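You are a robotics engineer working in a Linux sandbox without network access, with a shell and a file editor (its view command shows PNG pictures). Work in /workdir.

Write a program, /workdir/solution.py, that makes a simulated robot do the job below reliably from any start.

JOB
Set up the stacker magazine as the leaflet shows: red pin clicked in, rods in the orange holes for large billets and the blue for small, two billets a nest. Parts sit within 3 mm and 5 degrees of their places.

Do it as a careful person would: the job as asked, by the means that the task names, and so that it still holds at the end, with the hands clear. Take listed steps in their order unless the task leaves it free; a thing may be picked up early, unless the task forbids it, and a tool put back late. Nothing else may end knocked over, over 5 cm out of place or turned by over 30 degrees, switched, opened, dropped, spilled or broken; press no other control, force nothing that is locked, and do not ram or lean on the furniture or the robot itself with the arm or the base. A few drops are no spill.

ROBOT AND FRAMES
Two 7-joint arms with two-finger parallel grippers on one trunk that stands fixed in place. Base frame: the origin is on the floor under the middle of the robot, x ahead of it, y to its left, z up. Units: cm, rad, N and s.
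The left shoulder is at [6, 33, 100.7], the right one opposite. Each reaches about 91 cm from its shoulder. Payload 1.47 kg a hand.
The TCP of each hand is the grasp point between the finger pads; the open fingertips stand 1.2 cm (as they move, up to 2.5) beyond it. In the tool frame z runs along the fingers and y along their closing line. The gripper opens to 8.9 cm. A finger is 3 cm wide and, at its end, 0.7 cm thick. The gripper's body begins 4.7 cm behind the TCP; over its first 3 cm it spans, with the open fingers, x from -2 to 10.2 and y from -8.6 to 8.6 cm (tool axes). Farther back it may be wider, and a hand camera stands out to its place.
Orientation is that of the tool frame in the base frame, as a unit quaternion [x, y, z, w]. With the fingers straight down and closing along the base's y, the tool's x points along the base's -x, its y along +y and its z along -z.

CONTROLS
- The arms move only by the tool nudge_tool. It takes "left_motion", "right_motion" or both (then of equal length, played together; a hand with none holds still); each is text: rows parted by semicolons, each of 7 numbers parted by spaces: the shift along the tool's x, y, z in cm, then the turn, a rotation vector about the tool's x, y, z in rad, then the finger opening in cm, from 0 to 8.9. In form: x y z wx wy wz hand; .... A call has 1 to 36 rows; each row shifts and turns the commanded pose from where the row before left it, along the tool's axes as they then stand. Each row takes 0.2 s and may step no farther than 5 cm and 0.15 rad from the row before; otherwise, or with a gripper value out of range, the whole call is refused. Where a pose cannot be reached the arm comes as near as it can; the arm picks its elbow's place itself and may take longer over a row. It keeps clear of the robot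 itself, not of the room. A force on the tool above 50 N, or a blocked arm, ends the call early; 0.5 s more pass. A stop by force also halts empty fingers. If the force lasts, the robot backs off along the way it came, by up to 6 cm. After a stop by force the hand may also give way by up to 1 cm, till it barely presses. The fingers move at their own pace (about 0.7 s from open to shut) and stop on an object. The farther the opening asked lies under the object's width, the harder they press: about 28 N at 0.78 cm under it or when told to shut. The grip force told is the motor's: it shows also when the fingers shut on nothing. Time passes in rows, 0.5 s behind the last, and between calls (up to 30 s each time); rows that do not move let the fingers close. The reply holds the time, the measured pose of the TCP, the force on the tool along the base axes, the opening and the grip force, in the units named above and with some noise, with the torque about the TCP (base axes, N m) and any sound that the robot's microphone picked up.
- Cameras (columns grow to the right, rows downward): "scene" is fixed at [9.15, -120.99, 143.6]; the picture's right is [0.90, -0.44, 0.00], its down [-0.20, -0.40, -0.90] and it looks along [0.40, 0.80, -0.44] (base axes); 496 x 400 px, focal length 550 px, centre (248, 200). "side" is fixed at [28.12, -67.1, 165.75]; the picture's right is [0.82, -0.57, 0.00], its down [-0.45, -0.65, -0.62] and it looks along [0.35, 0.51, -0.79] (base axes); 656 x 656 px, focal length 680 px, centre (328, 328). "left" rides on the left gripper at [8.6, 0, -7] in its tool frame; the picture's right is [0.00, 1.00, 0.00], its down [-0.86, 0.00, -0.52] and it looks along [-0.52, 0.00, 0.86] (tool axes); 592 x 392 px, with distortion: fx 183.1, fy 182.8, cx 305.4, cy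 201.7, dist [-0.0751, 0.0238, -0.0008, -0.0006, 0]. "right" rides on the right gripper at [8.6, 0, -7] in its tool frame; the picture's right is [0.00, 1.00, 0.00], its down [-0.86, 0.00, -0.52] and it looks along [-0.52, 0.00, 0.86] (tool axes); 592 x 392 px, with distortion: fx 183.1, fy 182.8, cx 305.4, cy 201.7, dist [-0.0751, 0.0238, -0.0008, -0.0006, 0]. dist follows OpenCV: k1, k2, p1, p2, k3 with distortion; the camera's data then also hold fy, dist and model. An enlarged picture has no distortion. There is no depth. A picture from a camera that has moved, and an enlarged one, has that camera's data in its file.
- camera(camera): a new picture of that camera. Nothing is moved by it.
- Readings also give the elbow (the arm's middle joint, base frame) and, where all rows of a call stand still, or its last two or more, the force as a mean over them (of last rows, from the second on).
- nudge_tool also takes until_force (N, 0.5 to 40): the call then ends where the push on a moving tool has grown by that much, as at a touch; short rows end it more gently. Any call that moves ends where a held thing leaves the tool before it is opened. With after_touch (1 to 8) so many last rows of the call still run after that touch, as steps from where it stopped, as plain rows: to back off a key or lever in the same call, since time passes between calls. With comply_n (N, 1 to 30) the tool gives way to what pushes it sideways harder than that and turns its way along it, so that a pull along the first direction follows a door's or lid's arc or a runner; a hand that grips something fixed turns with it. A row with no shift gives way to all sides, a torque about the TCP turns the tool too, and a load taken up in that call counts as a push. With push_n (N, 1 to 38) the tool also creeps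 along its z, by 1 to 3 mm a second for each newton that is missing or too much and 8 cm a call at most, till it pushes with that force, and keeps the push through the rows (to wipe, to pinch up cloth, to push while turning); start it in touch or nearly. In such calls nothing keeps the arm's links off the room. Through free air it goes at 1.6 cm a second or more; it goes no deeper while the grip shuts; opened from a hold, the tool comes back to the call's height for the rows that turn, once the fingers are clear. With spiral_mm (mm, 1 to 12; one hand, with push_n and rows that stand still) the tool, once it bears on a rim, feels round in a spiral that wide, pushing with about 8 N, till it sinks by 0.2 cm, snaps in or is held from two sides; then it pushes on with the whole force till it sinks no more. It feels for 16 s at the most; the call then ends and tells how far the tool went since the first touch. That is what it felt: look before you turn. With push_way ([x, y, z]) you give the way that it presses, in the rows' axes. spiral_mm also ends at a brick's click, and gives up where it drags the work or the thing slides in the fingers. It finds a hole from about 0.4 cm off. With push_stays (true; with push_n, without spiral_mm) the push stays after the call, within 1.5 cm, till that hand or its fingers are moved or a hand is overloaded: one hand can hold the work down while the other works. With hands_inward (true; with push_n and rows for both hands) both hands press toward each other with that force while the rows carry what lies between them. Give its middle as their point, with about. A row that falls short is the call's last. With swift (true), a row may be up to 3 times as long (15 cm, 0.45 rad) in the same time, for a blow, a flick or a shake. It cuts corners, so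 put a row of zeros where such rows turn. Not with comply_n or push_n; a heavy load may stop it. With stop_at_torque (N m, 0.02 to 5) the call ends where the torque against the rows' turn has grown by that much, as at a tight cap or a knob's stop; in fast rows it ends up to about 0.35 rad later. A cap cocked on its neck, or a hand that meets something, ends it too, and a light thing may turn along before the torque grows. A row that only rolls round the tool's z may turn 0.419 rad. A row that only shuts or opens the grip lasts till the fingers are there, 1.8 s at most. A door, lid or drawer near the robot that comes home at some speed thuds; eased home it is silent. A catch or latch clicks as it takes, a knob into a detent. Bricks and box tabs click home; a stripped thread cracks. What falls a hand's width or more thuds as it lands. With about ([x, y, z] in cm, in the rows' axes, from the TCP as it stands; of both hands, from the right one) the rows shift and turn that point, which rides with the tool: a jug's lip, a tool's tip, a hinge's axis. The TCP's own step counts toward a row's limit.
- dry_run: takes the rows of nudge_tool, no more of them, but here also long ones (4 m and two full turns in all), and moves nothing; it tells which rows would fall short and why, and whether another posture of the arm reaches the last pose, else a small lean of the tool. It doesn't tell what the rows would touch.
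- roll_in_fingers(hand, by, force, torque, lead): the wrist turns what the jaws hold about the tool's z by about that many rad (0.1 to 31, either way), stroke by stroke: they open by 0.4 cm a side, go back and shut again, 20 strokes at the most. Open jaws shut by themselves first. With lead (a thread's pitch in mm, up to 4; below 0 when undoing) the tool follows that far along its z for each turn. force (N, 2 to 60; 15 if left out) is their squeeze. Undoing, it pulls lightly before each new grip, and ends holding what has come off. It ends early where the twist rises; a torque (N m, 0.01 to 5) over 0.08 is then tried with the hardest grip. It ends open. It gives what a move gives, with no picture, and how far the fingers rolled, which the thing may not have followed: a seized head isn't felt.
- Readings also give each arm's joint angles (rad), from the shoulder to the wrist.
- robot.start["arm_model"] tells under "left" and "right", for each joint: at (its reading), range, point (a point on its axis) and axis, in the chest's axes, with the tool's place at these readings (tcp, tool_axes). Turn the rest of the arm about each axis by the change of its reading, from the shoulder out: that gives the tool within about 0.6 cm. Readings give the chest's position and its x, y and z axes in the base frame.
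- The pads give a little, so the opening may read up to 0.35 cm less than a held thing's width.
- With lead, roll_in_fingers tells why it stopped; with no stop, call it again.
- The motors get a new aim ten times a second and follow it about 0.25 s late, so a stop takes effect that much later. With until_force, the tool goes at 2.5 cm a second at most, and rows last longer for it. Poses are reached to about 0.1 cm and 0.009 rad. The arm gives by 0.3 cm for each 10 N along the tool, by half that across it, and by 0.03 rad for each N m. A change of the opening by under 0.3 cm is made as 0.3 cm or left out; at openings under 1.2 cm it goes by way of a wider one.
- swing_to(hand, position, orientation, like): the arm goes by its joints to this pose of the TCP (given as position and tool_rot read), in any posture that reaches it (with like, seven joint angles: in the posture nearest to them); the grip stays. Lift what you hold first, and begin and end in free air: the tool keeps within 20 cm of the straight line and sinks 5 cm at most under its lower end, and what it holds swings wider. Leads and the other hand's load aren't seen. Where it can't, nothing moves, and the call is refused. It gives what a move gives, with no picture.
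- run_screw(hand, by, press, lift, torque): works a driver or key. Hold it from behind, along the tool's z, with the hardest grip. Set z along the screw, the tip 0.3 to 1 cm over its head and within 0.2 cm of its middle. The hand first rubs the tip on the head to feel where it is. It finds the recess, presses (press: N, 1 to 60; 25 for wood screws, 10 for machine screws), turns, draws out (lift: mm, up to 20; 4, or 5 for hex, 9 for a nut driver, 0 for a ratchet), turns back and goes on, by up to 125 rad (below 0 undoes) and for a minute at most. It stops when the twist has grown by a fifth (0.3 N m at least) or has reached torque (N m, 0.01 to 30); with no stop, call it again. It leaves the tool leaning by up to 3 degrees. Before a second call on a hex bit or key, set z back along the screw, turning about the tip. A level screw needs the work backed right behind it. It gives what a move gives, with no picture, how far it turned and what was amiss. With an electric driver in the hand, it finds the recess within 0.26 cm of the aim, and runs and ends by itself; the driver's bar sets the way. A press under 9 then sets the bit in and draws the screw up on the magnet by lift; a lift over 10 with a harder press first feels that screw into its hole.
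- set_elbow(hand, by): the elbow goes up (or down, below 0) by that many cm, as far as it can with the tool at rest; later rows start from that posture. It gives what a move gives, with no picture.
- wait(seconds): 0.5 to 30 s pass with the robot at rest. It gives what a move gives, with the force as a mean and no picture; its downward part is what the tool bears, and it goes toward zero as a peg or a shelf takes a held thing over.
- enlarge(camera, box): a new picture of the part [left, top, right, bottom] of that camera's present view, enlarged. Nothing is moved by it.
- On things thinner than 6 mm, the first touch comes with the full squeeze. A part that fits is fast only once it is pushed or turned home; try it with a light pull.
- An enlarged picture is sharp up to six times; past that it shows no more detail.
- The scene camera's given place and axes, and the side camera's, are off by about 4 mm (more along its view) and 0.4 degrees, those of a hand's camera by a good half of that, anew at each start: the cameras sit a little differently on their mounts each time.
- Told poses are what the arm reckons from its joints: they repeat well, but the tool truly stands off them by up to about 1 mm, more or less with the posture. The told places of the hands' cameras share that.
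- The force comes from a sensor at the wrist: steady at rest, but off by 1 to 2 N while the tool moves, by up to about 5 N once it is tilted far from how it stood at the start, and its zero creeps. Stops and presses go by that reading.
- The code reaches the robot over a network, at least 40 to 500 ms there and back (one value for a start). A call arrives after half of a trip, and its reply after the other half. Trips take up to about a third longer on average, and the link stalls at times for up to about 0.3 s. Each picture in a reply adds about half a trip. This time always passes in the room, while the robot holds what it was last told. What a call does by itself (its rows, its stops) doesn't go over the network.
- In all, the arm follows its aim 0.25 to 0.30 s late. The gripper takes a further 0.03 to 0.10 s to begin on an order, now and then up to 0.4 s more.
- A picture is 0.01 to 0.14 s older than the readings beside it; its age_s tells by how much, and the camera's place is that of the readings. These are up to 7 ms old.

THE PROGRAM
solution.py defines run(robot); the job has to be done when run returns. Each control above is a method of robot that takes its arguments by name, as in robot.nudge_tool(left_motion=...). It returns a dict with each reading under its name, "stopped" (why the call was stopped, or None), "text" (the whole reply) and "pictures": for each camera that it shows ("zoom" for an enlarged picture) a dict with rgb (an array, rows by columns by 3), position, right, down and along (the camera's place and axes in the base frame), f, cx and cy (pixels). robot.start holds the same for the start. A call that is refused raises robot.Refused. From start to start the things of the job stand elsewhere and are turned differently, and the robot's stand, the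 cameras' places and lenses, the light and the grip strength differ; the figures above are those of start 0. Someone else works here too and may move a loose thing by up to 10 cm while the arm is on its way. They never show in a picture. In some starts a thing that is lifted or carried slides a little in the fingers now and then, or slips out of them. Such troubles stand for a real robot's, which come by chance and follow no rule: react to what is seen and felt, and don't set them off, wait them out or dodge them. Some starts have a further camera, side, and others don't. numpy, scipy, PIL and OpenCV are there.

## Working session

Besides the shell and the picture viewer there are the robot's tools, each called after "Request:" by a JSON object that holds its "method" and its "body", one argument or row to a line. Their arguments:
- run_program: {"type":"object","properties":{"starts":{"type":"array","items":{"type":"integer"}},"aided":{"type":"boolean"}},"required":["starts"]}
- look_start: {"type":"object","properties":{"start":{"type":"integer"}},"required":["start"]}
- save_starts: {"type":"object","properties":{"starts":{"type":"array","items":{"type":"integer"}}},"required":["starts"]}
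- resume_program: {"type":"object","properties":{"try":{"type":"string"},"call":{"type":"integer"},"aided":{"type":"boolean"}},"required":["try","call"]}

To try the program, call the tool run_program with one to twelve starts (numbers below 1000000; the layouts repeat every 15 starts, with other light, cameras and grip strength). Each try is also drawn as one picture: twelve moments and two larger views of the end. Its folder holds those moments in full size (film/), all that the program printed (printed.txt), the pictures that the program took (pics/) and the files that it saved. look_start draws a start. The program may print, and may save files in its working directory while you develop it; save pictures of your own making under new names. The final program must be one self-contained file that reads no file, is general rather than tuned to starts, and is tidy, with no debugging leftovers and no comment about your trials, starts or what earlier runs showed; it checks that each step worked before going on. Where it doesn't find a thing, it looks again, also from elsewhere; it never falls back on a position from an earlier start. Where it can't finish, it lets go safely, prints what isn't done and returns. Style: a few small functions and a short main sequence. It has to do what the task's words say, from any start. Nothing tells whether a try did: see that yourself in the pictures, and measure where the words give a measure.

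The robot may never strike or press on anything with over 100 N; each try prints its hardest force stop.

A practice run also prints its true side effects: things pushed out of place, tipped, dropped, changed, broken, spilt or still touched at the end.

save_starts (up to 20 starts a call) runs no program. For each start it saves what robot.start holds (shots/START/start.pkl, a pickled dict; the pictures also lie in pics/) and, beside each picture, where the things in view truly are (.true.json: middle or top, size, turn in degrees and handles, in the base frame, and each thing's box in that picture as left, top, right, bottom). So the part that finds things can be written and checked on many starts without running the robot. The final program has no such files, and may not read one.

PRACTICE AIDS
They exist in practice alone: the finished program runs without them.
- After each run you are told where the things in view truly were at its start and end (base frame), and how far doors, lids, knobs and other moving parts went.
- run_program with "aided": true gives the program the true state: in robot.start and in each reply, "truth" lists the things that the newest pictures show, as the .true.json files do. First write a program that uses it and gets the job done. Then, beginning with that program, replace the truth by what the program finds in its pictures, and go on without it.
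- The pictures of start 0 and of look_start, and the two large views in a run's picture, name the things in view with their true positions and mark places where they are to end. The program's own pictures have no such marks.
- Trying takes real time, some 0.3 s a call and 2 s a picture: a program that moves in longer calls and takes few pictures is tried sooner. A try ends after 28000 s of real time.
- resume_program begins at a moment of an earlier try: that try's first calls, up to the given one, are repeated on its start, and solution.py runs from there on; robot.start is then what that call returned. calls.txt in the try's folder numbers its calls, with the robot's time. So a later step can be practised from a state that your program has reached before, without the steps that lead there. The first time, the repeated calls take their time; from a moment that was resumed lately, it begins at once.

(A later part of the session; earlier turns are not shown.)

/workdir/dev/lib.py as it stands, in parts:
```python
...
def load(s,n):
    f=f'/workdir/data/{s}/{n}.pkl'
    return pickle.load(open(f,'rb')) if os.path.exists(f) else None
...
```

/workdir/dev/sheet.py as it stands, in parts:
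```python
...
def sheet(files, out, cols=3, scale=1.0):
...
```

```bash
cd /workdir; cat src/d_arm.py src/e_plan.py
```

```text
# ---------------------------------------------------------------- the arms

WIDE, NARROW = [130, 85, 480, 317], [155, 100, 455, 300]
WIDEST = 8.9


def frame(yaw, tilt):
    """Tool axes of a hand that points down, leant by tilt towards yaw, the side that its camera is on."""
    ahead, c, s = heading(yaw), np.cos(tilt)[..., None], np.sin(tilt)[..., None]
    return np.stack([c * ahead + s * UP, np.cross(ahead, UP), s * ahead - c * UP], -1)


def wrapped(angle):
    return (angle + math.pi) % (2 * math.pi) - math.pi


def fingertip(opening):
    return np.interp(opening, [0, 2.4, 3.6, 5.2, 7, 8.9], [2.5, 2.53, 2.48, 2.26, 1.85, 1.22])


def patch(corner, along, across):
    counts = [math.ceil(np.linalg.norm(side) / 0.9) + 1 for side in (along, across)]
    return np.array([np.add(corner, np.multiply(along, a) + np.multiply(across, b))
                     for a in np.linspace(0, 1, counts[0]) for b in np.linspace(0, 1, counts[1])])


@cache
def hand_points(opening):
    """Points on the hand in the tool frame: those of the fingers, and those of the rest."""
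    y, z, elbow = opening / 2, fingertip(opening), 5.3 + 0.37 * opening
    finger = np.concatenate([patch((-1.5, y, z), (3, 0, 0), (0, 0, -5)),
                             patch((-1.5, y + 0.7, z), (3, 0, 0), (0, 0.5, -3.2)),
                             patch((-1.5, y + 1.7, z - 3.3), (3, 0, 0), (0, 0, -1.7))])
    link = patch((-0.6, y + 1.7, z - 4.5), (1.2, 0, 0), (0, elbow - y - 1.7, 0.8 - z))
    rest = [patch((x0, -half, z0), (x1 - x0, 0, z1 - z0), (0, 2 * half, 0)) for x0, z0, x1, z1, half in (
        (2.4, -4.4, -2.4, -4.4, 5), (-2.4, -4.4, -3.7, -14.5, 5), (-5.6, -8.2, -5.6, -12.3, 1.7),
        (-4.7, -14.5, -4.7, -29, 3.5), (2.4, -4.7, 10.2, -4.7, 1.7), (10.2, -4.7, 10.8, -9, 1.7))]
    return np.concatenate([finger, finger * (1, -1, 1)]), np.concatenate([link, link * (1, -1, 1), *rest])


class Arm:
    def __init__(self, robot, side):
        self.robot, self.side, self.sign = robot, side, 1 if side == "left" else -1
        self.shoulder = np.add(robot.start["chest position"], (6, 33 * self.sign, 0))
        self.mount, self.opening = np.zeros(6), WIDEST
        self.yaw = self.sign * robot.start[side + "_joint angles"][6]
        self.read(robot.start)

    def read(self, reply):
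        self.reply, self.width = reply, reply[self.side + "_width"]
        self.tcp = np.array(reply[self.side + "_position"], float)
        self.axes = Rotation.from_quat(reply[self.side + "_tool_rot"]).as_matrix()
        self.yaw += wrapped(math.atan2(self.axes[0, 1], -self.axes[1, 1]) - self.yaw)
        self.tilt = math.atan2(self.axes[2, 0], -self.axes[2, 2])

    def azimuth(self, place):
        return math.atan2(place[1] - self.shoulder[1], place[0] - self.shoulder[0])

    def spare_reach(self, tcp, axes):
        wrist = tcp - 24.66 * axes[..., 2] - self.shoulder
        along = np.sum(wrist * axes[..., 2], -1)
        across = np.linalg.norm(np.cross(wrist, axes[..., 2]), axis=-1)
        return 64.9 - np.hypot(along, across - 7.63)

    def play(self, steps, **options):
        """Plays steps of the tool; tells whether they ran to their end."""
        for first in range(0, len(steps), 36):
            rows = "; ".join(" ".join(f"{v:.5f}" for v in (*step, self.opening)) for step in steps[first:first + 36])
            self.read(self.robot.nudge_tool(**{self.side + "_motion": rows}, **options))
            note_move(self, options)  #DEV
            if self.reply["stopped"]:
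                return False
        return True

    def stay(self, rows=1, **options):
        return self.play([np.zeros(6)] * rows, **options)

    def grip(self, opening):
        self.opening = float(np.clip(opening, 0, WIDEST))
        self.stay()

    def move(self, tcp, yaw=None, tilt=None, **options):
        """Goes straight to a pose; tells whether it got there."""
        start = np.array([self.yaw, self.tilt])
        change = np.zeros(2) if yaw is None else (yaw, tilt) - start
        askew = Rotation.from_matrix(frame(*start).T @ self.axes).as_rotvec()
        turn = np.linalg.norm(change) + np.linalg.norm(askew)
        count = math.ceil(max(np.linalg.norm(tcp - self.tcp) / 3.5, turn / 0.12, 1))
        frames = [frame(*(start + share * change)) @ Rotation.from_rotvec(askew * (1 - share)).as_matrix()
                  for share in np.linspace(0, 1, count + 1)]
        steps = [(*(a.T @ (tcp - self.tcp) / count), *Rotation.from_matrix(a.T @ b).as_rotvec())
                 for a, b in zip(frames, frames[1:])]
        return self.play(steps + [np.zeros(6)], **options) and np.linalg.norm(tcp - self.tcp) < 0.8

    def rise(self, height):
        return self.tcp[2] > height - 0.5 or self.move(np.append(self.tcp[:2], height))

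    def travel(self, tcp, yaw, tilt, height):
        """Goes to a pose by way of a height at which nothing is in the way."""
        above = np.append(tcp[:2], max(tcp[2], height))
        if not (self.rise(height) and self.move(above, yaw, tilt) and (above[2] == tcp[2] or self.move(tcp))):
            raise Trouble(f"the {self.side} hand was stopped on its way")

    def park(self):
        spot = self.shoulder + (34, 0, 5)
        if np.linalg.norm(self.tcp - spot) > 1 or abs(self.yaw) > 1:
            self.move(spot, -20 * DEG * self.sign, 10 * DEG)

    def shot(self, box=NARROW):
        shot = self.robot.enlarge(camera=self.side, box=box)["pictures"]["zoom"]
        note_shot(self, shot)  #DEV
        return shot

    def look(self):
        return View(self.shot(), self.mount)


# ---------------------------------------------------------------- choosing how to take and put a part

@dataclass(eq=False)
class Hold:
    """A part's top and axis in the tool frame, its width between the pads, and the tilt at which it is taken."""
    top: np.ndarray
    axis: np.ndarray
    width: float
    tilt: float
    cost: float

    @property
    def wide(self):
        return min(1.5 * self.width + 0.9, self.width + 2.2)

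    @property
    def loose(self):
        return self.width + 0.9


@dataclass
class Pose:
    """The hand's yaw and tilt at a part, and how far above its place the part is."""
    cost: float
    yaw: float = 0.0
    tilt: float = 0.0
    rise: float = 0.0

    def tcp(self, hold, part):
        return part.top - frame(self.yaw, self.tilt) @ hold.top + self.rise * UP


@dataclass
class Move:
    cost: float
    arm: Arm
    hold: Hold
    part: Part
    taking: Pose
    place: Part = None
    putting: Pose = None


def carry_height(bench, kind=None):
    """The height of the TCP at which a hand, and what it holds, passes over everything."""
    return bench.height + 17 + (3.8 if kind is ROD else 0)


def holds(bench, part):
    """The ways to hold a part: across it, or end to end if it lies and is short."""
    kind = part.kind

    def hold(yaw, tilt, point, width, cost):
        axes = frame(yaw, tilt * DEG)
        tcp = point - 1.1 * axes[:, 2]
        lowest = np.min(tcp[2] + hand_points(width)[0] @ axes[2])
        tcp[2] += max(0, part.middle[2] - part.half_height + 0.25 - lowest)
        return Hold(axes.T @ (part.top - tcp), axes.T @ part.axis, width, tilt * DEG, cost)

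    if not part.lying:
        depth, width = kind.grips[0]
        return [hold(0, tilt, part.top - depth * part.axis, width, 0)
                for tilt in ((20, 25, 30, 40, 50) if part.axis[2] > 0 else (65,))]
    found = [hold(part.bearing + (turn + skew) * DEG, tilt, part.top - depth * part.axis, width,
                  0.4 * rank + 0.1 * abs(skew))
             for rank, (depth, width) in enumerate(kind.grips)
             for turn in (0, 180) for skew in (0, -12, 12) for tilt in (-25, -15, 20, 30)]
    for yaw in np.append(part.bearing + np.array([90, -90]) * DEG, bench.plate[3] + np.arange(4) * 90 * DEG):
        skew = abs(heading(yaw) @ part.axis)
        if skew < 0.5 and kind.length < 6:
            found += [hold(yaw, tilt, part.middle + shift * heading(yaw), round(kind.length + 0.5 * skew, 1),
                           1 + 2 * skew + 2 * shift ** 2) for tilt in (0, 15, 30, 45) for shift in (-1, -0.5, 0, 0.5, 1)]
    return found


def orientations(bench, hold, part):
    """The yaws and tilts at which a part in that hold stands or lies as it should."""
    for tilt in hold.tilt + np.array([-90, 0, 90]) * DEG:
        axis = frame(0.0, tilt) @ hold.axis
        if -31 * DEG < tilt < 81 * DEG and abs(axis[2] - part.axis[2]) < 1e-3:
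            yaws = ([part.bearing - math.atan2(axis[1], axis[0])] if part.lying
                    else bench.plate[3] + np.arange(48) * 7.5 * DEG)
            yield from ((yaw, tilt) for yaw in yaws)


def best_pose(arm, bench, hold, part, opening, without, slack=0.0):
    """The hand's best pose for having a part at its place in that hold, or up to slack above it."""
    azimuth, poses = arm.azimuth(part.top), []
    for yaw, tilt in orientations(bench, hold, part):
        turn, axes = wrapped(yaw - azimuth), frame(yaw, tilt)
        tcp = part.top - axes @ hold.top
        above = np.append(tcp[:2], carry_height(bench, part.kind))
        spare = min(arm.spare_reach(tcp, axes), arm.spare_reach(above, axes) + 0.5)
        if spare > 1 and abs(turn) < (1.2 if tilt > 55 * DEG else 2.8):
            poses.append(Pose(0.4 * turn ** 2 + 1.5 * abs(tilt - 30 * DEG) + 3 / min(spare, 6), azimuth + turn, tilt))
    if not poses:
        return Pose(math.inf)
    blocks = [block for block in bench.blocks(without) if apart(block, part.top) < 32 + block[5]]
    fingers, body = hand_points(opening)
    points = np.concatenate([fingers, hand_points(hold.width)[0], body])
    margin = np.where(np.arange(len(points)) < 2 * len(fingers), 0, 0.4)
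    best = Pose(math.inf)
    for rise in np.arange(0, slack + 0.1, 0.25)[::-1]:
        for pose in sorted(poses, key=lambda pose: pose.cost):
            if pose.cost + 3 * rise + 1 / 1.2 >= best.cost:
                break
            hand = pose.tcp(hold, part) + rise * UP + points @ frame(pose.yaw, pose.tilt).T
            room = min(np.min(bench.clearance(hand, blocks) - margin), 1.2)
            cost = pose.cost + 3 * rise + 1 / max(room, 0.01)
            if room <= 0.1 or np.min(hand[:, 2] - margin) < bench.height + 0.15:
                poses.remove(pose)
            elif cost < best.cost:
                best = Pose(cost, pose.yaw, pose.tilt, rise)
    return best


def takings(arms, bench, parts):
    """All ways to take one of the parts; a hand leaves to the other one the rods that are near to that."""
    for arm in arms:
        for part in parts:
            for hold in holds(bench, part):
                pose = best_pose(arm, bench, hold, part, hold.wide, part)
                favour = 0.1 * apart(part.top, arm.shoulder * (1, -1, 1)) if part.kind is ROD else 0
                if pose.cost < math.inf:
                    yield Move(pose.cost + hold.cost - favour, arm, hold, part, pose)


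def slack_at(bench, place):
    """How far above its place a part may be let go: a billet as soon as the rods guide it."""
    if place.kind in (LARGE, SMALL) and bench.floor(place.top) > bench.height:
        return bench.plate[2] - HOLE_DEPTH + ROD.length - 1.2 - (place.top[2] - place.kind.length)
    return 1.0 if place.lying else 0.0


def best_move(bench, moves, place):
    """The best of some ways to take a part, completed by a way to put it in that place; or None."""
    found, known = [], {}
    for move in moves:
        key = (move.arm, move.hold.tilt, *move.hold.top.round(2), *move.hold.axis.round(2))
        if key not in known:
            known[key] = best_pose(move.arm, bench, move.hold, place, move.hold.loose, move.part, slack_at(bench, place))
        if known[key].cost < math.inf:
            found.append(replace(move, cost=move.cost + known[key].cost, place=place, putting=known[key]))
    return min(found, key=lambda move: move.cost, default=None)


def resting_places(bench, kind):
    """Free places where a part can be put down to be taken anew; the pin lies so that it can't roll off."""
    if kind is ROD:
        places = [Part(kind, on(bench.rack, hole, kind.length - RACK_DEPTH), UP) for hole in RACK_HOLES]
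        return [place for place in places if all(apart(place.top, part.top) > 2 for part in bench.loose)]
    spots = [on(bench.plate, (-15.5, y), -PLATE_SIZE[2]) for y in sorted(range(-24, 25, 3), key=lambda y: abs(y - 6))]
    spots = [spot for spot in spots if bench.clearance(spot - 5 * UP, bench.blocks()) > kind.radius + 2]
    if kind is PIN:
        return [Part(kind, spot + kind.radius * UP + axis * kind.length / 2, axis)
                for axis in heading(np.array([0, 45, -45, 90, -90]) * DEG) for spot in spots]
    return [Part(kind, spot + kind.length * UP, UP) for spot in spots]


def plan(arms, bench, ways, goal):
    """The best of some ways to take a part, on to the goal or else to where it is better taken from; or None."""
    moves = list(ways)
    direct, found = best_move(bench, moves, goal), []
    for place in resting_places(bench, goal.kind) if moves and not direct else ():
        onward = best_move(bench, takings(arms, bench, [place]), goal)
        first = onward and best_move(bench, moves, place)
        if first:
            found.append((first.cost + onward.cost, first))
        if len(found) == 4:
            break
    return direct or min(found, key=lambda item: item[0], default=(0, None))[1]
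```

```bash
cd /workdir; cat src/f_find.py src/g_act.py dev/devtail.py dev/build.py
```

```text
# ---------------------------------------------------------------- looking over the bench

# Where the left hand looks down from (x, y), round by round; the right hand's spots are mirrored.
LOOKOUTS = [[(62, 24), (66, 42)], [(53, 8), (53, 36)], [(68, 10), (72, 28)]]


def overview(arms, spots):
    """Wide pictures of both hands from above some spots, as (arm, picture)."""
    shots = []
    for arm in arms[::-1]:
        make_way(arms, arm)
        for x, y in spots:
            spot = np.array([x, y * arm.sign, arm.shoulder[2] + 7])
            arm.opening = WIDEST
            arm.travel(spot, 0.0, 30 * DEG, arm.shoulder[2])
            shots.append((arm, arm.shot(WIDE)))
    return shots


def make_way(arms, arm):
    for other in arms:
        if other is not arm:
            other.park()


def find_plate(views):
    """The plate's pose, roughly, from the pattern of its rings; or None."""
    found = []
    for depth in np.arange(34, 50, 1.3):
        places = grid(np.array([70, 0, views[0].origin[2] - depth]), (22, 45), 0.25)
        rings = np.array([ring_map(view, places, 0.25) for view in views])
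        maps = {1: rings.max(0), -1: -rings.min(0)}
        found.append(best_pose_of([(point, maps[warmth]) for point, warmth in RINGS], places, 0.25))
    score, plate = max(found, key=lambda item: item[0])
    note('plate', score, plate)  #DEV
    return plate if score > 0.5 else None


def find_rack(views, bench):
    """The rack's pose from the pattern of its rods' tops; or None."""
    height = RACK_SIZE[2] - RACK_DEPTH + ROD.length
    places = grid(on(bench.plate, (0, 0), height - PLATE_SIZE[2]), (20, 55), 0.1)
    tops = np.max([circle_map(view, places, 0.1, ROD.radius) for view in views], 0)
    tops *= np.linalg.norm(places - bench.plate[:3], axis=-1) > 24
    score, rack = best_pose_of([(hole, tops) for hole in RACK_HOLES], places, 0.1)
    note('rack', score, rack)  #DEV
    return rack - (0, 0, height - RACK_SIZE[2], 0) if score > 0.55 else None


def study_plate(arms, plate, shots):
    """Each hand views the plate from three sides, which tells how its camera sits; gives the plate's pose."""
    poses = []
    for arm in arms:
        make_way(arms, arm)
        target = on(plate, (0, 6 * arm.sign))
        azimuth, own = arm.azimuth(target), [shot for owner, shot in shots if owner is arm]
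        spot = arm.shoulder + min(apart(target, arm.shoulder) - 3, 69) * heading(azimuth)
        spot[2] = plate[2] + 15
        for turn, tilt in ((-75, 25), (0, 45), (75, 25)):
            arm.travel(spot, azimuth + turn * DEG, tilt * DEG, spot[2])
            own.append(arm.shot())
        arm.mount, pose = calibrate(own, *calibrate(own, arm.mount, plate))
        poses.append(pose)
    return np.mean(poses, 0)


def billets_in(views, bench, kind):
    """Billets of a kind that stand on the bench, as (score, billet)."""
    places = grid(on(bench.plate, (0, 0), kind.length - PLATE_SIZE[2]), (30, 75), 0.15)
    score = np.max([circle_map(view, places, 0.15, kind.radius - 0.03) for view in views], 0)
    score *= bench.clearance(places - 3 * UP, bench.fixtures()[:2]) > 0
    found = []
    for _ in range(kind.count):
        found.append((score.max(), Part(kind, places[peak(score)], UP)))
        score *= np.linalg.norm(places - found[-1][1].top, axis=-1) > 3
    return found


def rods_in(views, bench):
    """Rods that stand in the rack, as (score, rod)."""
    rods = [Part(ROD, on(bench.rack, hole, ROD.length - RACK_DEPTH), UP) for hole in RACK_HOLES]
    return [(max(circle_map(view, grid(rod.top, 1.4, 0.08), 0.08, ROD.radius).max() for view in views), rod)
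            for rod in rods]


def take_stock(views, bench):
    """Notes the loose parts that the views show; tells whether that is all of them."""
    bench.loose, whole = [], True
    for kind in (PIN, ROD, LARGE, SMALL):
        left = kind.count - sum(part.kind is kind for part in bench.placed)
        if left:
            found = ([pin for view in views for pin in pins_in(view, bench)] if kind is PIN else
                     rods_in(views, bench) if kind is ROD else billets_in(views, bench, kind))
            note('stock', kind.name, left, *['%.2f %s' % (s, p.top[:2].round(1)) for s, p in found])  #DEV
            parts = [part for score, part in sorted(found, key=lambda item: -item[0])[:left] if score > 0.68]
            bench.loose += parts
            whole &= len(parts) == left
    return whole


def survey(arms, bench):
    """Looks for the loose parts, from further spots as long as some are missing."""
    views = []
    for spots in LOOKOUTS:
        views += [View(shot, arm.mount) for arm, shot in overview(arms, spots)]
        if take_stock(views, bench):
            return


def label_kind(views, bench, nest):
    """The billets that a nest is for: its label is orange for large and blue for small."""
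    places = grid(on(bench.plate, nest + LABEL), (0.5, 2), 0.05)
    warmth = np.nansum([np.exp(view.colours(places)) @ (1, 0, -1) for view in views], 0)
    note('label', warmth.mean())  #DEV
    return LARGE if np.sum(warmth ** 3) > 0 else SMALL


def explore(arms):
    """Finds the fixtures and the parts; gives the bench and the kind of billet for each nest."""
    shots, bench = [], None
    for spots in LOOKOUTS:
        shots += overview(arms, spots)
        plate = None if bench else find_plate([View(shot, arm.mount) for arm, shot in shots])
        if plate is not None:
            bench = Bench(study_plate(arms, plate, shots))
        if bench:
            views = [View(shot, arm.mount) for arm, shot in shots]
            bench.leaflet, bench.rack = leaflet_foot(views, bench), find_rack(views, bench)
            if bench.rack is not None and take_stock(views, bench):
                break
    if not bench or bench.rack is None:
        raise Trouble("the magazine's plate and the rack of rods were not both found")
    return bench, [label_kind(views, bench, nest) for nest in NESTS]


# ---------------------------------------------------------------- handling the parts

def seen_near(view, bench, part):
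    """The part as a close view shows it near where it should be, or None."""
    if part.kind is PIN:
        overlap, pin = (fit_pin(view, bench, [part]) if part.axis[2] > 0.7 else
                        loose_pin(view, bench, part.top - 1.3 * part.axis))
        note('   pin', part.top, overlap, pin.top, pin.bearing / DEG)  #DEV
        return pin if overlap > 0.6 else None
    top = find_circle(view, part.top, part.kind.radius, 1.5)
    return None if top is None else replace(part, top=top)


def approach(arms, bench, move):
    """Brings the open hand above a part and notes exactly where that is."""
    arm, part = move.arm, move.part
    make_way(arms, arm)
    above = np.append(move.taking.tcp(move.hold, part)[:2], carry_height(bench))
    arm.opening = min(move.hold.wide + 2, WIDEST)
    arm.travel(above, move.taking.yaw, move.taking.tilt, above[2])
    seen = seen_near(arm.look(), bench, part)
    if seen is None:
        raise Trouble(f"a {part.kind.name} is not where it was")
    part.top, part.axis = seen.top, seen.axis


def holding(arm, hold):
    return abs(arm.width - hold.width) < 0.55


def take(bench, move):
    """Grips a part and lifts it; gives the hold as it came about."""
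    arm, hold, part, pose = move.arm, move.hold, move.part, move.taking
    tcp = pose.tcp(hold, part)
    arm.opening = hold.wide
    arm.travel(tcp + 4.5 * UP, pose.yaw, pose.tilt, carry_height(bench))
    if not arm.move(tcp, pose.yaw, pose.tilt, until_force=6):
        raise Trouble(f"something is in the way of the fingers at a {part.kind.name}")
    arm.grip(hold.width - 0.9)
    hold = replace(hold, top=hold.top + arm.axes.T @ (tcp - arm.tcp) * (1, 0, 1))
    if not holding(arm, hold):
        raise Trouble(f"the fingers missed a {part.kind.name}")
    bench.loose.remove(part)
    if not (arm.rise(carry_height(bench, part.kind)) and holding(arm, hold)):
        raise Trouble(f"a {part.kind.name} was lost in lifting")
    return hold


def aim(arm, bench, hold, place):
    """From one picture of the held part and the plate below it: the TCP that brings the part to its place."""
    view = arm.look()
    held = Part(place.kind, arm.tcp + arm.axes @ hold.top, place.axis)
    seen = seen_near(view, bench, held) or held
    drifts = [at - on(bench.plate, point) for point, at in ring_sightings(view, bench.plate)
              if apart(at, place.top) < 16]
    drift = np.median(drifts, 0) if len(drifts) > 2 and bench.floor(place.top) == bench.plate[2] else 0
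    note('   aim: held off (tool)', arm.axes.T @ (seen.top - held.top), 'drift', drift, len(drifts))  #DEV
    return arm.tcp + place.top + drift - seen.top


def put(bench, move, hold):
    """Carries the held part to its place, feels it in and lets go."""
    arm, place, pose = move.arm, move.place, move.putting
    tcp, height = pose.tcp(hold, place), carry_height(bench, place.kind)
    arm.travel(np.append(tcp[:2], height), pose.yaw, pose.tilt, height)
    if not holding(arm, hold):
        raise Trouble(f"a {place.kind.name} was lost on the way")
    if not place.lying:
        tcp = aim(arm, bench, hold, place) + pose.rise * UP
    in_hole = place.kind in (PIN, ROD) and not place.lying
    if arm.tcp[2] > tcp[2] + 4.5:
        arm.move(tcp + 4 * UP, pose.yaw, pose.tilt)
    else:
        arm.move(np.append(tcp[:2], arm.tcp[2]), pose.yaw, pose.tilt)
    arm.move(tcp - 0.4 * in_hole * UP, pose.yaw, pose.tilt, until_force=14 if in_hole else 6)
    note('   put: short by', arm.tcp - tcp)  #DEV
    if place.kind is PIN and in_hole:  #DEV
        arm.stay(push_n=12, push_way=list(-arm.axes[2])); note('   push12', arm.tcp - tcp)  #DEV
    if arm.tcp[2] > tcp[2] + (1.2 if place.kind is PIN else 0.7) and not place.lying:
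        arm.stay(push_n=10, spiral_mm=5, push_way=list(-arm.axes[2]))
        note('   spiral: short by', arm.tcp - tcp)  #DEV
        if arm.tcp[2] > tcp[2] + (1.2 if place.kind is PIN else 0.7):
            raise Trouble(f"a {place.kind.name} would not go in")
    arm.grip(hold.loose)
    arm.rise(carry_height(bench))


def press_home(arm, bench, place):
    """Presses on the pin's head with the shut fingertips; tells whether it is then all the way in."""
    tilt, yaw = 25 * DEG, arm.azimuth(place.top)
    tcp = place.top - frame(yaw, tilt) @ (-1.5, 0, fingertip(0))
    arm.opening = 0.0
    arm.travel(tcp + 2.5 * UP, yaw, tilt, carry_height(bench))
    arm.move(tcp - 0.3 * UP, until_force=8)
    note('   press: touch', arm.tcp - tcp)  #DEV
    for force in (10, 20, 35):  #DEV
        arm.stay(3, push_n=force, push_way=list(-arm.axes[2])); note('   press', force, arm.tcp - tcp)  #DEV
    arm.rise(carry_height(bench))
    return True


def fill(arms, bench, goal):
    """Brings a part to a place, trying anew where a step fails."""
    for _ in range(6):
        arm = None
        try:
            parts = [part for part in bench.loose if part.kind is goal.kind]
            move = plan(arms, bench, takings(arms, bench, parts), goal)
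            if move is None:
                raise Trouble(f"no {goal.kind.name} is in reach")
            arm = move.arm
            approach(arms, bench, move)
            move = plan(arms, bench, takings([arm], bench, [move.part]), goal)
            if move is None:
                continue
            note_plan(move, goal)  #DEV
            put(bench, move, take(bench, move))
            if move.place is not goal:
                bench.loose.append(move.place)
            elif press_home(arm, bench, goal) if goal.kind is PIN else seen_near(arm.look(), bench, goal):
                bench.placed.append(goal)
                return
            else:
                bench.placed.append(goal); note('NOT SEEN IN PLACE'); return  #DEV
                raise Trouble(f"a {goal.kind.name} does not sit in its place")
        except Trouble as trouble:
            note('TROUBLE', trouble)  #DEV
            if arm:
                if arm.width > arm.opening + 0.4: raise  #DEV
                arm.grip(arm.width + 1)
                arm.rise(carry_height(bench))
            survey(arms, bench)
    raise Trouble(f"no {goal.kind.name} could be put in its place")


def goals(bench, kinds):
    """The places to fill, in the leaflet's order."""
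    plate, nests = bench.plate, list(zip(NESTS, kinds))
    yield Part(PIN, on(plate, RED_HOLE, PIN.length - PIN_SHAFT), UP)
    for nest, kind in nests:
        for hole in ORANGE if kind is LARGE else BLUE:
            yield Part(ROD, on(plate, nest + hole, ROD.length - HOLE_DEPTH), UP)
    for layer in (1, 2):
        for nest, kind in nests:
            yield Part(kind, on(plate, nest, layer * kind.length), UP)


def run(robot):
    robot = Recorder(robot)  #DEV
    arms = [Arm(robot, "left"), Arm(robot, "right")]
    try:
        arms[1].park()
        bench, kinds = explore(arms)
        for goal in goals(bench, kinds):
            fill(arms, bench, goal)
    except Trouble as trouble:
        print("Not done:", trouble)
    for arm in arms:
        arm.park()
    overview(arms, [(62, 10)]); [arm.park() for arm in arms]  #DEV


import pickle as _pickle, time as _time, json as _json
np.set_printoptions(precision=2, suppress=True, linewidth=200)
_S = dict(n=0, calls=0, t0=_time.time(), truth={})
def note(*a): print(*[round(float(x), 2) if isinstance(x, (float, np.floating)) else x for x in a], file=open('log.txt', 'a'))
def note_move(arm, options):
    r = arm.reply
    extra = [l for l in r['text'].split('\n') if not l.startswith(('left_', 'right_', 'chest', 't:', 'left joints', 'right joints'))]
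    note('      #%d t%.0f %s' % (_S['calls'], r['t'], arm.side[0]), arm.tcp, 'y%.0f t%.0f w%.2f/%.1f' % (arm.yaw / DEG, arm.tilt / DEG, arm.width, arm.opening), 'F', np.array(r[arm.side + '_contact_force']).round(0), {k: v for k, v in options.items() if k != 'push_way'} or '', r['stopped'] or '', *extra, *[(k, r[k]) for k in r if 'sound' in k or 'heard' in k])
def note_shot(arm, shot):
    _pickle.dump(dict(shot, mount=arm.mount, tcp=arm.tcp, tool=arm.axes, side=arm.side, width=arm.width, truth=_S.get('last')), open('s%03d.pkl' % _S['calls'], 'wb'))
    note('      #%d shot' % _S['calls'], arm.side)
def note_plan(m, goal):
    note('MOVE', m.arm.side, m.part.kind.name, m.part.top, 'y%.0f t%.0f' % (m.taking.yaw / DEG, m.taking.tilt / DEG), 'w', m.hold.width, '->', m.place.top, 'y%.0f t%.0f rise %.1f' % (m.putting.yaw / DEG, m.putting.tilt / DEG, m.putting.rise), 'cost', m.cost, '' if m.place is goal else 'STAGE', 'real %.0f' % (_time.time() - _S['t0']))
class Recorder:
    def __init__(self, robot): self._r = robot; self.start = robot.start; self.Refused = robot.Refused
    def __getattr__(self, name):
        def call(**kw):
            _S['calls'] += 1
            r = getattr(self._r, name)(**kw)
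            if r.get('truth'): _S['last'] = r['truth']
            return r
        return call
import glob, sys
src=''.join(open(f).read() for f in sorted(glob.glob('/workdir/src/*.py')))
if 'final' in sys.argv: src=''.join(l for l in src.splitlines(True) if not l.rstrip().endswith('#DEV'))
else: src+=open('/workdir/dev/devtail.py').read()
compile(src,'solution.py','exec'); open('/workdir/solution.py','w').write(src); print(len(src.splitlines()),'lines')
```

```bash
cd /workdir; cat runs/007_start30/log.txt | tail -n +201 | cut -c1-520 ; echo; grep -n "#26\|#38\|#59\|#73\|#75" runs/007_start30/log.txt | cut -c1-900; cat runs/007_start30/printed.txt | tail -20
```

```text
      #140 t254 l [68.17  3.31 90.84] y-23 t30 w2.07/2.1 F [ 0. -0.  0.]   hardest press of base, trunk or arm so far: 39 N stops so far: 2
      #141 shot left
   circle [68.71  2.96 84.44] off [0.02 0.13] r 0.592 of 0.60 score 0.77 share 0.83 True
      #142 t257 l [71.59 24.24 91.21] y-15 t30 w4.66/4.7 F [ 0. -0.  0.]   hardest press of base, trunk or arm so far: 39 N stops so far: 2
      #143 shot left
   circle [72.21 24.12 83.64] off [ 0.11 -0.04] r 0.596 of 0.60 score 0.94 share 1.00 True
MOVE left rod [72.31 24.08 83.64] y-15 t30 w 1.2 -> [73.77 -6.71 84.44] y-30 t30 rise 0.0 cost -5.99  real 309
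      #144 t259 l [71.78 24.26 91.26] y-15 t30 w2.66/2.7 F [ 0. -1. -0.]   hardest press of base, trunk or arm so far: 39 N stops so far: 2
      #145 t260 l [71.8  24.21 87.97] y-15 t30 w2.66/2.7 F [ 0. -0.  0.]   hardest press of base, trunk or arm so far: 39 N stops so far: 2
      #146 t262 l [71.81 24.28 83.53] y-15 t30 w2.66/2.7 F [ 0. -0. -0.] {'until_force': 6}  hardest press of base, trunk or arm so far: 39 N stops so far: 2
      #147 t263 l [71.81 24.27 83.53] y-15 t30 w1.18/0.3 F [-0. -0.  0.]   hardest press of base, trunk or arm so far: 39 N stops so far: 2
      #148 t265 l [71.82 24.19 95.05] y-15 t30 w1.18/0.3 F [-0. -0. -1.]   hardest press of base, trunk or arm so far: 39 N stops so far: 2
      #149 t268 l [73.21 -6.5  95.15] y-30 t30 w1.18/0.3 F [ 0. -1. -1.]   hardest press of base, trunk or arm so far: 39 N stops so far: 2
      #150 shot left
   circle [73.67 -6.77 95.27] off [-1.26  0.66] r 0.498 of 0.60 score 0.51 share 0.87 True
   aim: held off (tool) [-1.23  0.06 -0.72] drift [0.   0.11 0.  ] 14
      #151 t269 l [74.59 -6.98 88.35] y-30 t30 w1.18/0.3 F [ 0. -0. -1.]   hardest press of base, trunk or arm so far: 39 N stops so far: 2
      #152 t272 l [74.68 -7.03 86.31] y-30 t31 w1.18/0.3 F [ 0. -0.  0.] {'until_force': 14} stopped in row 2 (left hand): the force on the tool changed by as much as was asked; the commanded pose now lies on the row's line, as far along as the tool got hardest press of base, trunk or arm so far: 39 N stops so far: 2 stopped in row 2 (left hand): the force on the tool changed by as much as was asked; the commanded pose now lies on the row's line, as far along as the tool got
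   put: short by [ 0.11 -0.03  1.98]
      #153 t289 l [74.41 -7.53 86.22] y-30 t31 w1.18/0.3 F [2. 0. 8.] {'push_n': 10, 'spiral_mm': 5}  the left tool went since the first touch: [-0.2, -0.49, -0.08] hardest press of base, trunk or arm so far: 39 N stops so far: 2
   spiral: short by [-0.16 -0.53  1.89]
TROUBLE a rod would not go in
      #154 t293 l [ 39.98  32.89 105.68] y-20 t9 w1.18/0.3 F [ 0. -0. -1.]   hardest press of base, trunk or arm so far: 39 N stops so far: 2
      #155 t296 r [ 61.45 -10.5  107.65] y0 t30 w8.88/8.9 F [-0. -1.  1.]   right hand out of reach, approached as far as the arm can: row 10 (row 10: joint 7 at its end (1 is at the shoulder); short by 0.7 cm and 0.017 rad) hardest press of base, trunk or arm so far: 39 N stops so far: 2
      #156 shot right
      #157 t299 r [ 40.19 -33.08 105.46] y20 t10 w8.88/8.9 F [-0. -0.  1.]   hardest press of base, trunk or arm so far: 39 N stops so far: 2
      #158 t302 l [ 62.     9.88 107.81] y0 t30 w8.88/8.9 F [-0. -0.  0.]   heard: thud, thud hardest press of base, trunk or arm so far: 39 N stops so far: 2 ('heard', 'thud, thud')
      #159 shot left
      #160 t304 l [ 40.06  33.13 105.65] y-20 t10 w8.88/8.9 F [ 1. -0. -0.]   hardest press of base, trunk or arm so far: 39 N stops so far: 2

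39:      #26 t66 l [73.83 36.97 92.76] y-26 t27 w8.88/8.8 F [-0. -0. -0.]  stopped in row 13 (left hand): the arm was blocked (forearm on something outside); the commanded pose is now the measured one the left forearm leant on something, up to 32 N stops so far: 1 stopped in row 13 (left hand): the arm was blocked (forearm on something outside); the commanded pose is now the measured one
56:      #38 t88 l [72.81 40.16 97.02] y-17 t29 w8.88/8.8 F [-0. -0. -0.]  stopped in row 6 (left hand): the arm was blocked (forearm on something outside); the commanded pose is now the measured one the left forearm leant on something, up to 39 N hardest press of base, trunk or arm so far: 39 N stops so far: 2 stopped in row 6 (left hand): the arm was blocked (forearm on something outside); the commanded pose is now the measured one
84:      #59 t126 l [56.43 -7.99 81.1 ] y-90 t30 w3.66/3.7 F [ 0. -0. -0.] {'until_force': 6} stopped in row 1 (left hand): the held thing left the tool; the commanded pose is now the measured one hardest press of base, trunk or arm so far: 39 N stops so far: 2 stopped in row 1 (left hand): the held thing left the tool; the commanded pose is now the measured one
103:      #73 t152 r [64.39 -3.71 82.34] y30 t76 w2.44/1.5 F [-1.  0.  1.] {'until_force': 14} stopped in row 2 (right hand): the force on the tool changed by as much as was asked; the commanded pose now lies on the row's line, as far along as the tool got hardest press of base, trunk or arm so far: 39 N stops so far: 2 stopped in row 2 (right hand): the force on the tool changed by as much as was asked; the commanded pose now lies on the row's line, as far along as the tool got
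107:      #75 t156 r [64.32 -3.81 81.08] y30 t76 w2.44/1.5 F [-1. -0.  2.] {'push_n': 10, 'spiral_mm': 5} stopped in row 1 (right hand): it sank and bears again, or is held from two sides; the commanded pose is now the measured one the right tool went since the first touch: [0.0, -0.02, -1.09] hardest press of base, trunk or arm so far: 39 N stops so far: 2 stopped in row 1 (right hand): it sank and bears again, or is held from two sides; the commanded pose is now the measured one
Not done: a rod would not go in
```

View /workdir/runs/007_start30/film.png

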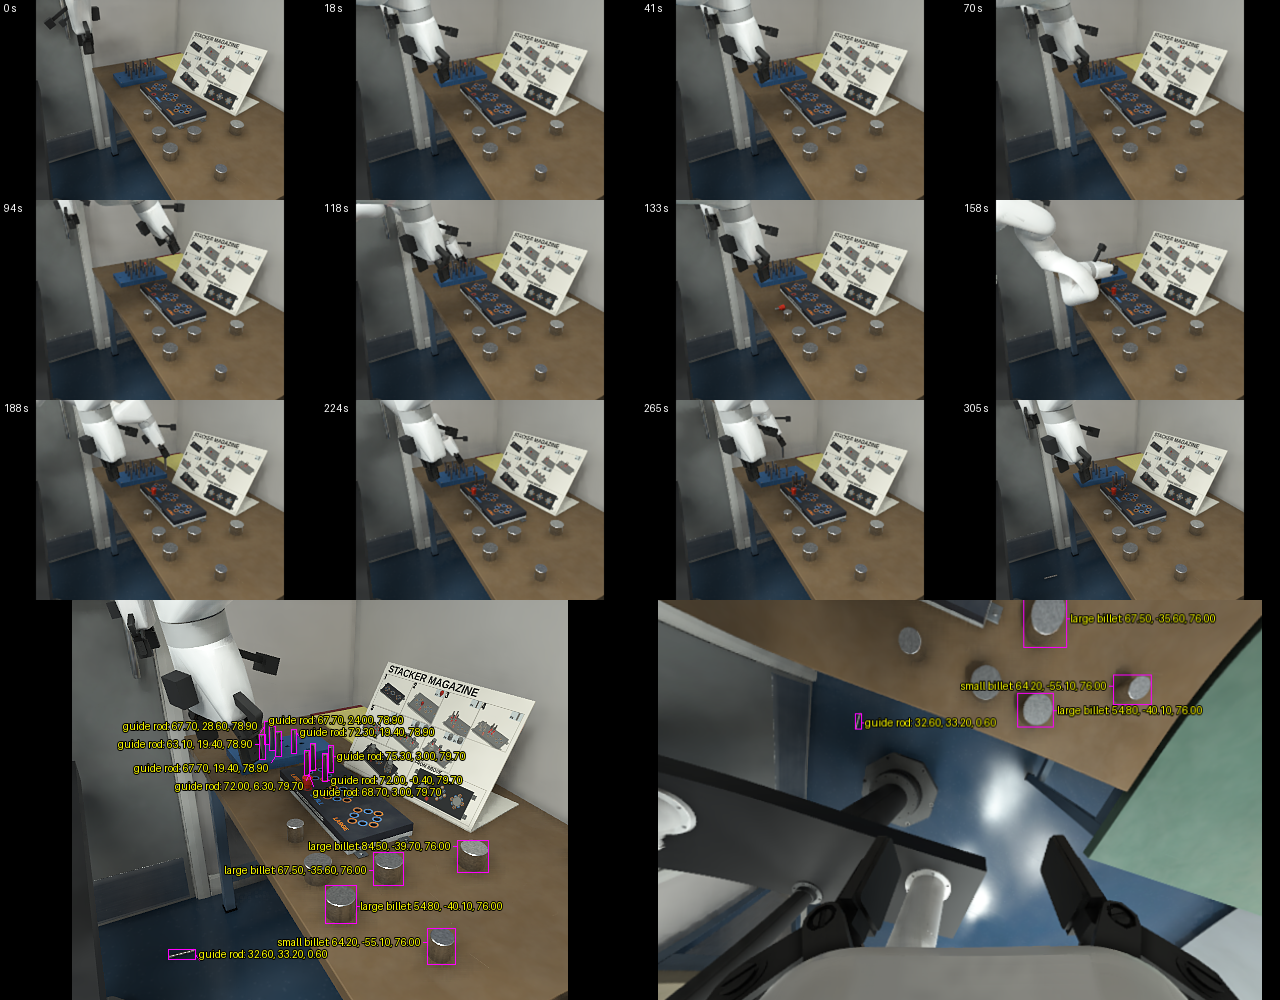

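```bash
cd /workdir; cat dev/sheet.py dev/lib.py; head -c 1500 runs/007_start30/calls.txt; echo; sed -n 26,27p runs/007_start30/calls.txt | cut -c1-600; ls runs/007_start30/pics | head -20; ls runs/007_start30/film
```

```text
import sys, cv2, numpy as np, glob
def sheet(files, out, cols=3, scale=1.0):
    ims=[]
    for f in files:
        im=cv2.imread(f) if isinstance(f,str) else f
        if im is None: continue
        if isinstance(f,str):
            im=im.copy(); cv2.putText(im, '/'.join(f.split('/')[-2:])[-22:], (4,14), 0, .5, (255,255,0),1)
        ims.append(cv2.resize(im,None,fx=scale,fy=scale,interpolation=cv2.INTER_AREA))
    h=max(i.shape[0] for i in ims); w=max(i.shape[1] for i in ims)
    rows=-(-len(ims)//cols); S=np.zeros((rows*h,cols*w,3),np.uint8)
    for k,i in enumerate(ims): S[k//cols*h:k//cols*h+i.shape[0], k%cols*w:k%cols*w+i.shape[1]]=i
    cv2.imwrite(out,S)
if __name__=='__main__':
    sheet(sys.argv[4:], sys.argv[1], int(sys.argv[2]), float(sys.argv[3]))
import glob, pickle, json, os, sys, time
sys.path.insert(0,'/workdir/dev')
from sheet import sheet
for f in sorted(glob.glob('/workdir/src/*.py')): exec(compile(open(f).read(), f, 'exec'))
def note(*a): pass
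np.set_printoptions(precision=3, suppress=True, linewidth=170)
def load(s,n):
    f=f'/workdir/data/{s}/{n}.pkl'
    return pickle.load(open(f,'rb')) if os.path.exists(f) else None
def truth(s): return json.load(open(f'/workdir/data/{s}/truth.json'))
def gray(a,lo=0,hi=1): return cv2.cvtColor(np.uint8(np.clip((a[::-1,::-1]-lo)/(hi-lo),0,1)*255),cv2.COLOR_GRAY2BGR)
def rgbof(c): return np.uint8(np.clip(np.nan_to_num(np.exp(c)-15),0,255))[::-1,::-1,::-1].copy()
1 5.6 s nudge_tool
2 11.2 s nudge_tool
3 13.4 s nudge_tool
4 13.5 s enlarge
5 15.6 s nudge_tool
6 15.7 s enlarge
7 18.1 s nudge_tool
8 20.4 s nudge_tool
9 20.5 s enlarge
10 22.5 s nudge_tool
11 22.6 s enlarge
12 28.9 s nudge_tool
13 29.0 s enlarge
14 32.3 s nudge_tool
15 32.4 s enlarge
16 35.6 s nudge_tool
17 35.7 s enlarge
18 41.0 s nudge_tool
19 44.4 s nudge_tool
20 44.5 s enlarge
21 47.7 s nudge_tool
22 47.8 s enlarge
23 51.1 s nudge_tool
24 51.2 s enlarge
25 62.0 s nudge_tool
26 65.8 s nudge_tool
27 66.6 s nudge_tool
28 69.6 s nudge_tool
29 72.0 s nudge_tool
30 72.1 s enlarge
31 74.2 s nudge_tool
32 74.2 s enlarge
33 76.7 s nudge_tool
34 78.9 s nudge_tool
35 79.0 s enlarge
36 81.2 s nudge_tool
37 81.3 s enlarge
38 88.5 s nudge_tool
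39 89.3 s nudge_tool
40 92.1 s nudge_tool
41 94.3 s nudge_tool
42 94.4 s enlarge
43 96.5 s nudge_tool
44 96.6 s enlarge
45 99.0 s nudge_tool
46 101.2 s nudge_tool
47 101.3 s enlarge
48 103.4 s nudge_tool
49 103.5 s enlarge
50 110.4 s nudge_tool
51 110.5 s enlarge
52 113.9 s nudge_tool
53 115.3 s nudge_tool
54 117.9 s nudge_tool
55 119.2 s nudge_tool
56 120.8 s nudge_tool
57 124.6 s nudge_tool
58 126.0 s nudge_tool
59 126.5 s nudge_tool
60 127.5 s nudge_tool
61 128.9 s nudge_tool
62 133.0 s nudge_tool
63 135.9 s nudge_tool
64 136.0 s enlarge
65 137.7 s nudge_tool
66 139.1 s nudge_tool
67 141.7 s nudge_tool
68 142.9 s nudge_tool
69 144.6 s nudge_tool
70 148.2 s nudge_tool
71 148.3 s enlarge
72 149.7 s nudge_tool
73 152.0 s nudge_tool
74 152.8 s n
26 65.8 s nudge_tool
27 66.6 s nudge_tool
000_left.json
000_left.png
000_right.json
000_right.png
000_scene.json
000_scene.png
000_side.json
000_side.png
006_zoom.json
006_zoom.png
008_zoom.json
008_zoom.png
012_zoom.json
012_zoom.png
014_zoom.json
014_zoom.png
017_zoom.json
017_zoom.png
019_zoom.json
019_zoom.png
00_0s.png
01_18s.png
02_41s.png
03_70s.png
04_94s.png
05_118s.png
06_133s.png
07_158s.png
08_188s.png
09_224s.png
10_265s.png
11_305s.png
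```

```bash
cd /workdir; cat > dev/pk.py <<'E'
import sys,pickle,cv2,numpy as np
sys.path.insert(0,'/workdir/dev')
from sheet import sheet
# usage: pk.py out cols scale run n1 n2 ...
out,cols,scale,run=sys.argv[1:5]
ims=[]
for n in sys.argv[5:]:
    d=pickle.load(open(f'{run}/s{int(n):03d}.pkl','rb')); im=d['rgb'][...,::-1].copy(); cv2.putText(im,n,(5,22),0,.8,(255,255,0),2); ims.append(im)
sheet(ims,out,int(cols),float(scale))
E
python dev/pk.py tmp/a.png 2 0.9 runs/007_start30 94 150 99 71; python -c "
import pickle;d=pickle.load(open('runs/007_start30/s150.pkl','rb'));print(d['rgb'].shape,d['f'],[t for t in d['truth']])"
```

```text
(393, 592, 3) 339.2 [{'name': 'guide rod', 'centre': [63.1, 28.6, 78.9], 'size': [1.2, 1.2, 9.0], 'yaw': -90.0, 'tilt': 0, 'foot_top_z': [74.4, 83.4]}, {'name': 'guide rod', 'centre': [63.1, 24.0, 78.9], 'size': [1.2, 1.2, 9.0], 'yaw': -90.0, 'tilt': 0, 'foot_top_z': [74.4, 83.4]}, {'name': 'guide rod', 'centre': [63.1, 19.4, 78.9], 'size': [1.2, 1.2, 9.0], 'yaw': -90.0, 'tilt': 0, 'foot_top_z': [74.4, 83.4]}, {'name': 'guide rod', 'centre': [67.7, 28.6, 78.9], 'size': [1.2, 1.2, 9.0], 'yaw': -90.0, 'tilt': 0, 'foot_top_z': [74.4, 83.4]}, {'name': 'guide rod', 'centre': [67.7, 24.0, 78.9], 'size': [1.2, 1.2, 9.0], 'yaw': -90.0, 'tilt': 0, 'foot_top_z': [74.4, 83.4]}, {'name': 'guide rod', 'centre': [67.7, 19.4, 78.9], 'size': [1.2, 1.2, 9.0], 'yaw': -90.0, 'tilt': 0, 'foot_top_z': [74.4, 83.4]}, {'name': 'guide rod', 'centre': [72.0, -0.4, 79.7], 'size': [1.2, 1.2, 9.0], 'yaw': -105.0, 'tilt': 0, 'foot_top_z': [75.2, 84.2]}, {'name': 'guide rod', 'centre': [73.7, -6.8, 90.5], 'size': [1.2, 1.2, 9.0], 'yaw': -105.0, 'tilt': 0, 'foot_top_z': [86.0, 95.0]}, {'name': 'guide rod', 'centre': [72.3, 19.4, 78.9], 'size': [1.2, 1.2, 9.0], 'yaw':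 -90.0, 'tilt': 0, 'foot_top_z': [74.4, 83.4]}, {'name': 'guide rod', 'centre': [75.3, 3.0, 79.7], 'size': [1.2, 1.2, 9.0], 'yaw': -98.0, 'tilt': 0, 'foot_top_z': [75.2, 84.2]}, {'name': 'guide rod', 'centre': [72.0, 6.3, 79.7], 'size': [1.2, 1.2, 9.0], 'yaw': -98.0, 'tilt': 0, 'foot_top_z': [75.2, 84.2]}, {'name': 'guide rod', 'centre': [68.7, 3.0, 79.7], 'size': [1.2, 1.2, 9.0], 'yaw': -105.0, 'tilt': 0, 'foot_top_z': [75.2, 84.2]}, {'name': 'large billet', 'centre': [67.5, -35.6, 76.0], 'size': [5.2, 5.2, 4.0], 'yaw': -75.0, 'tilt': 0, 'foot_top_z': [74.0, 78.0]}, {'name': 'small billet', 'centre': [64.2, -55.1, 76.0], 'size': [3.6, 3.6, 4.0], 'yaw': -129.0, 'tilt': 0, 'foot_top_z': [74.0, 78.0]}, {'name': 'large billet', 'centre': [84.5, -39.7, 76.0], 'size': [5.2, 5.2, 4.0], 'yaw': -73.0, 'tilt': 0, 'foot_top_z': [74.0, 78.0]}, {'name': 'large billet', 'centre': [54.8, -40.1, 76.0], 'size': [5.2, 5.2, 4.0], 'yaw': 82.0, 'tilt': 0, 'foot_top_z': [74.0, 78.0]}]
```

View /workdir/tmp/a.png

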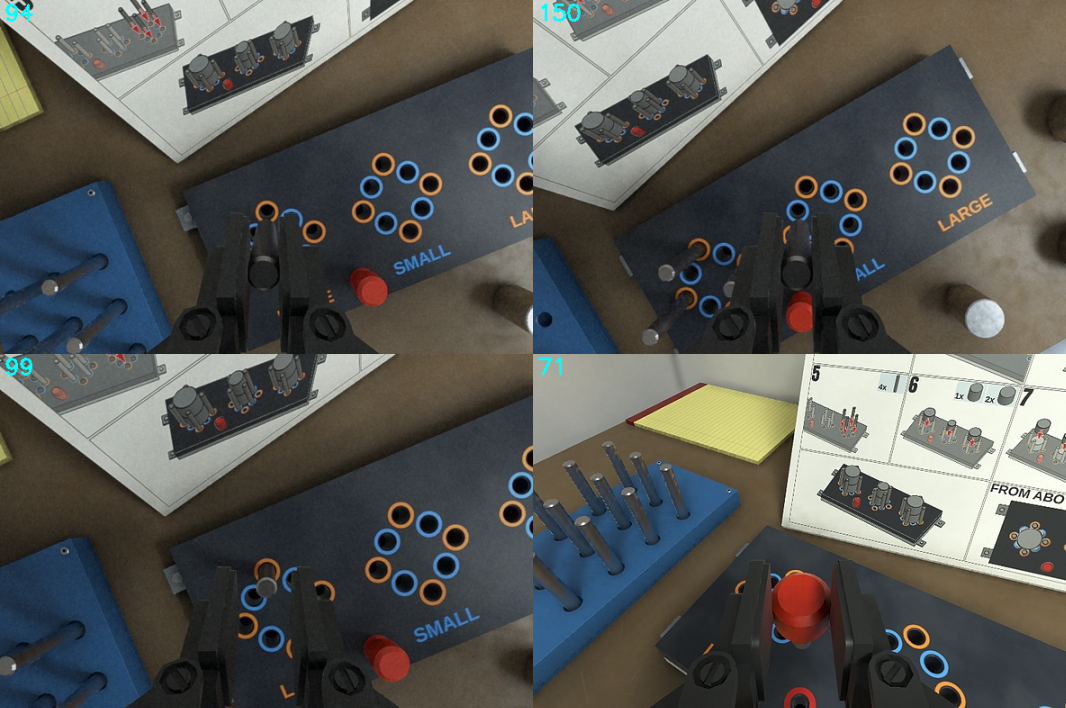

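View /workdir/start0/pics/000_scene.png

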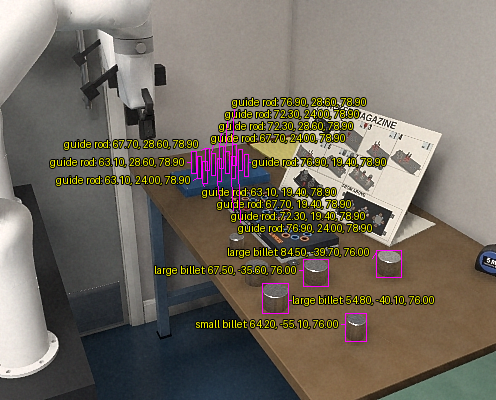

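```bash
cd /workdir; python dev/sheet.py tmp/a.png 3 1.0 runs/007_start30/film/0{0,3,4,5}*.png runs/007_start30/pics/000_scene.png; python dev/pk.py tmp/b.png 2 1 runs/007_start30 9 11 35 51; cat runs/007_start30/pics/000_scene.json
```

```text
{"position": [24.64, -91.75, 131.51], "right": [0.898, -0.4399, 0.0], "down": [-0.2208, -0.4507, -0.8649], "along": [0.3805, 0.7767, -0.5019], "f": 465.5, "cx": 248.0, "cy": 200.0, "age_s": 0.04}
```

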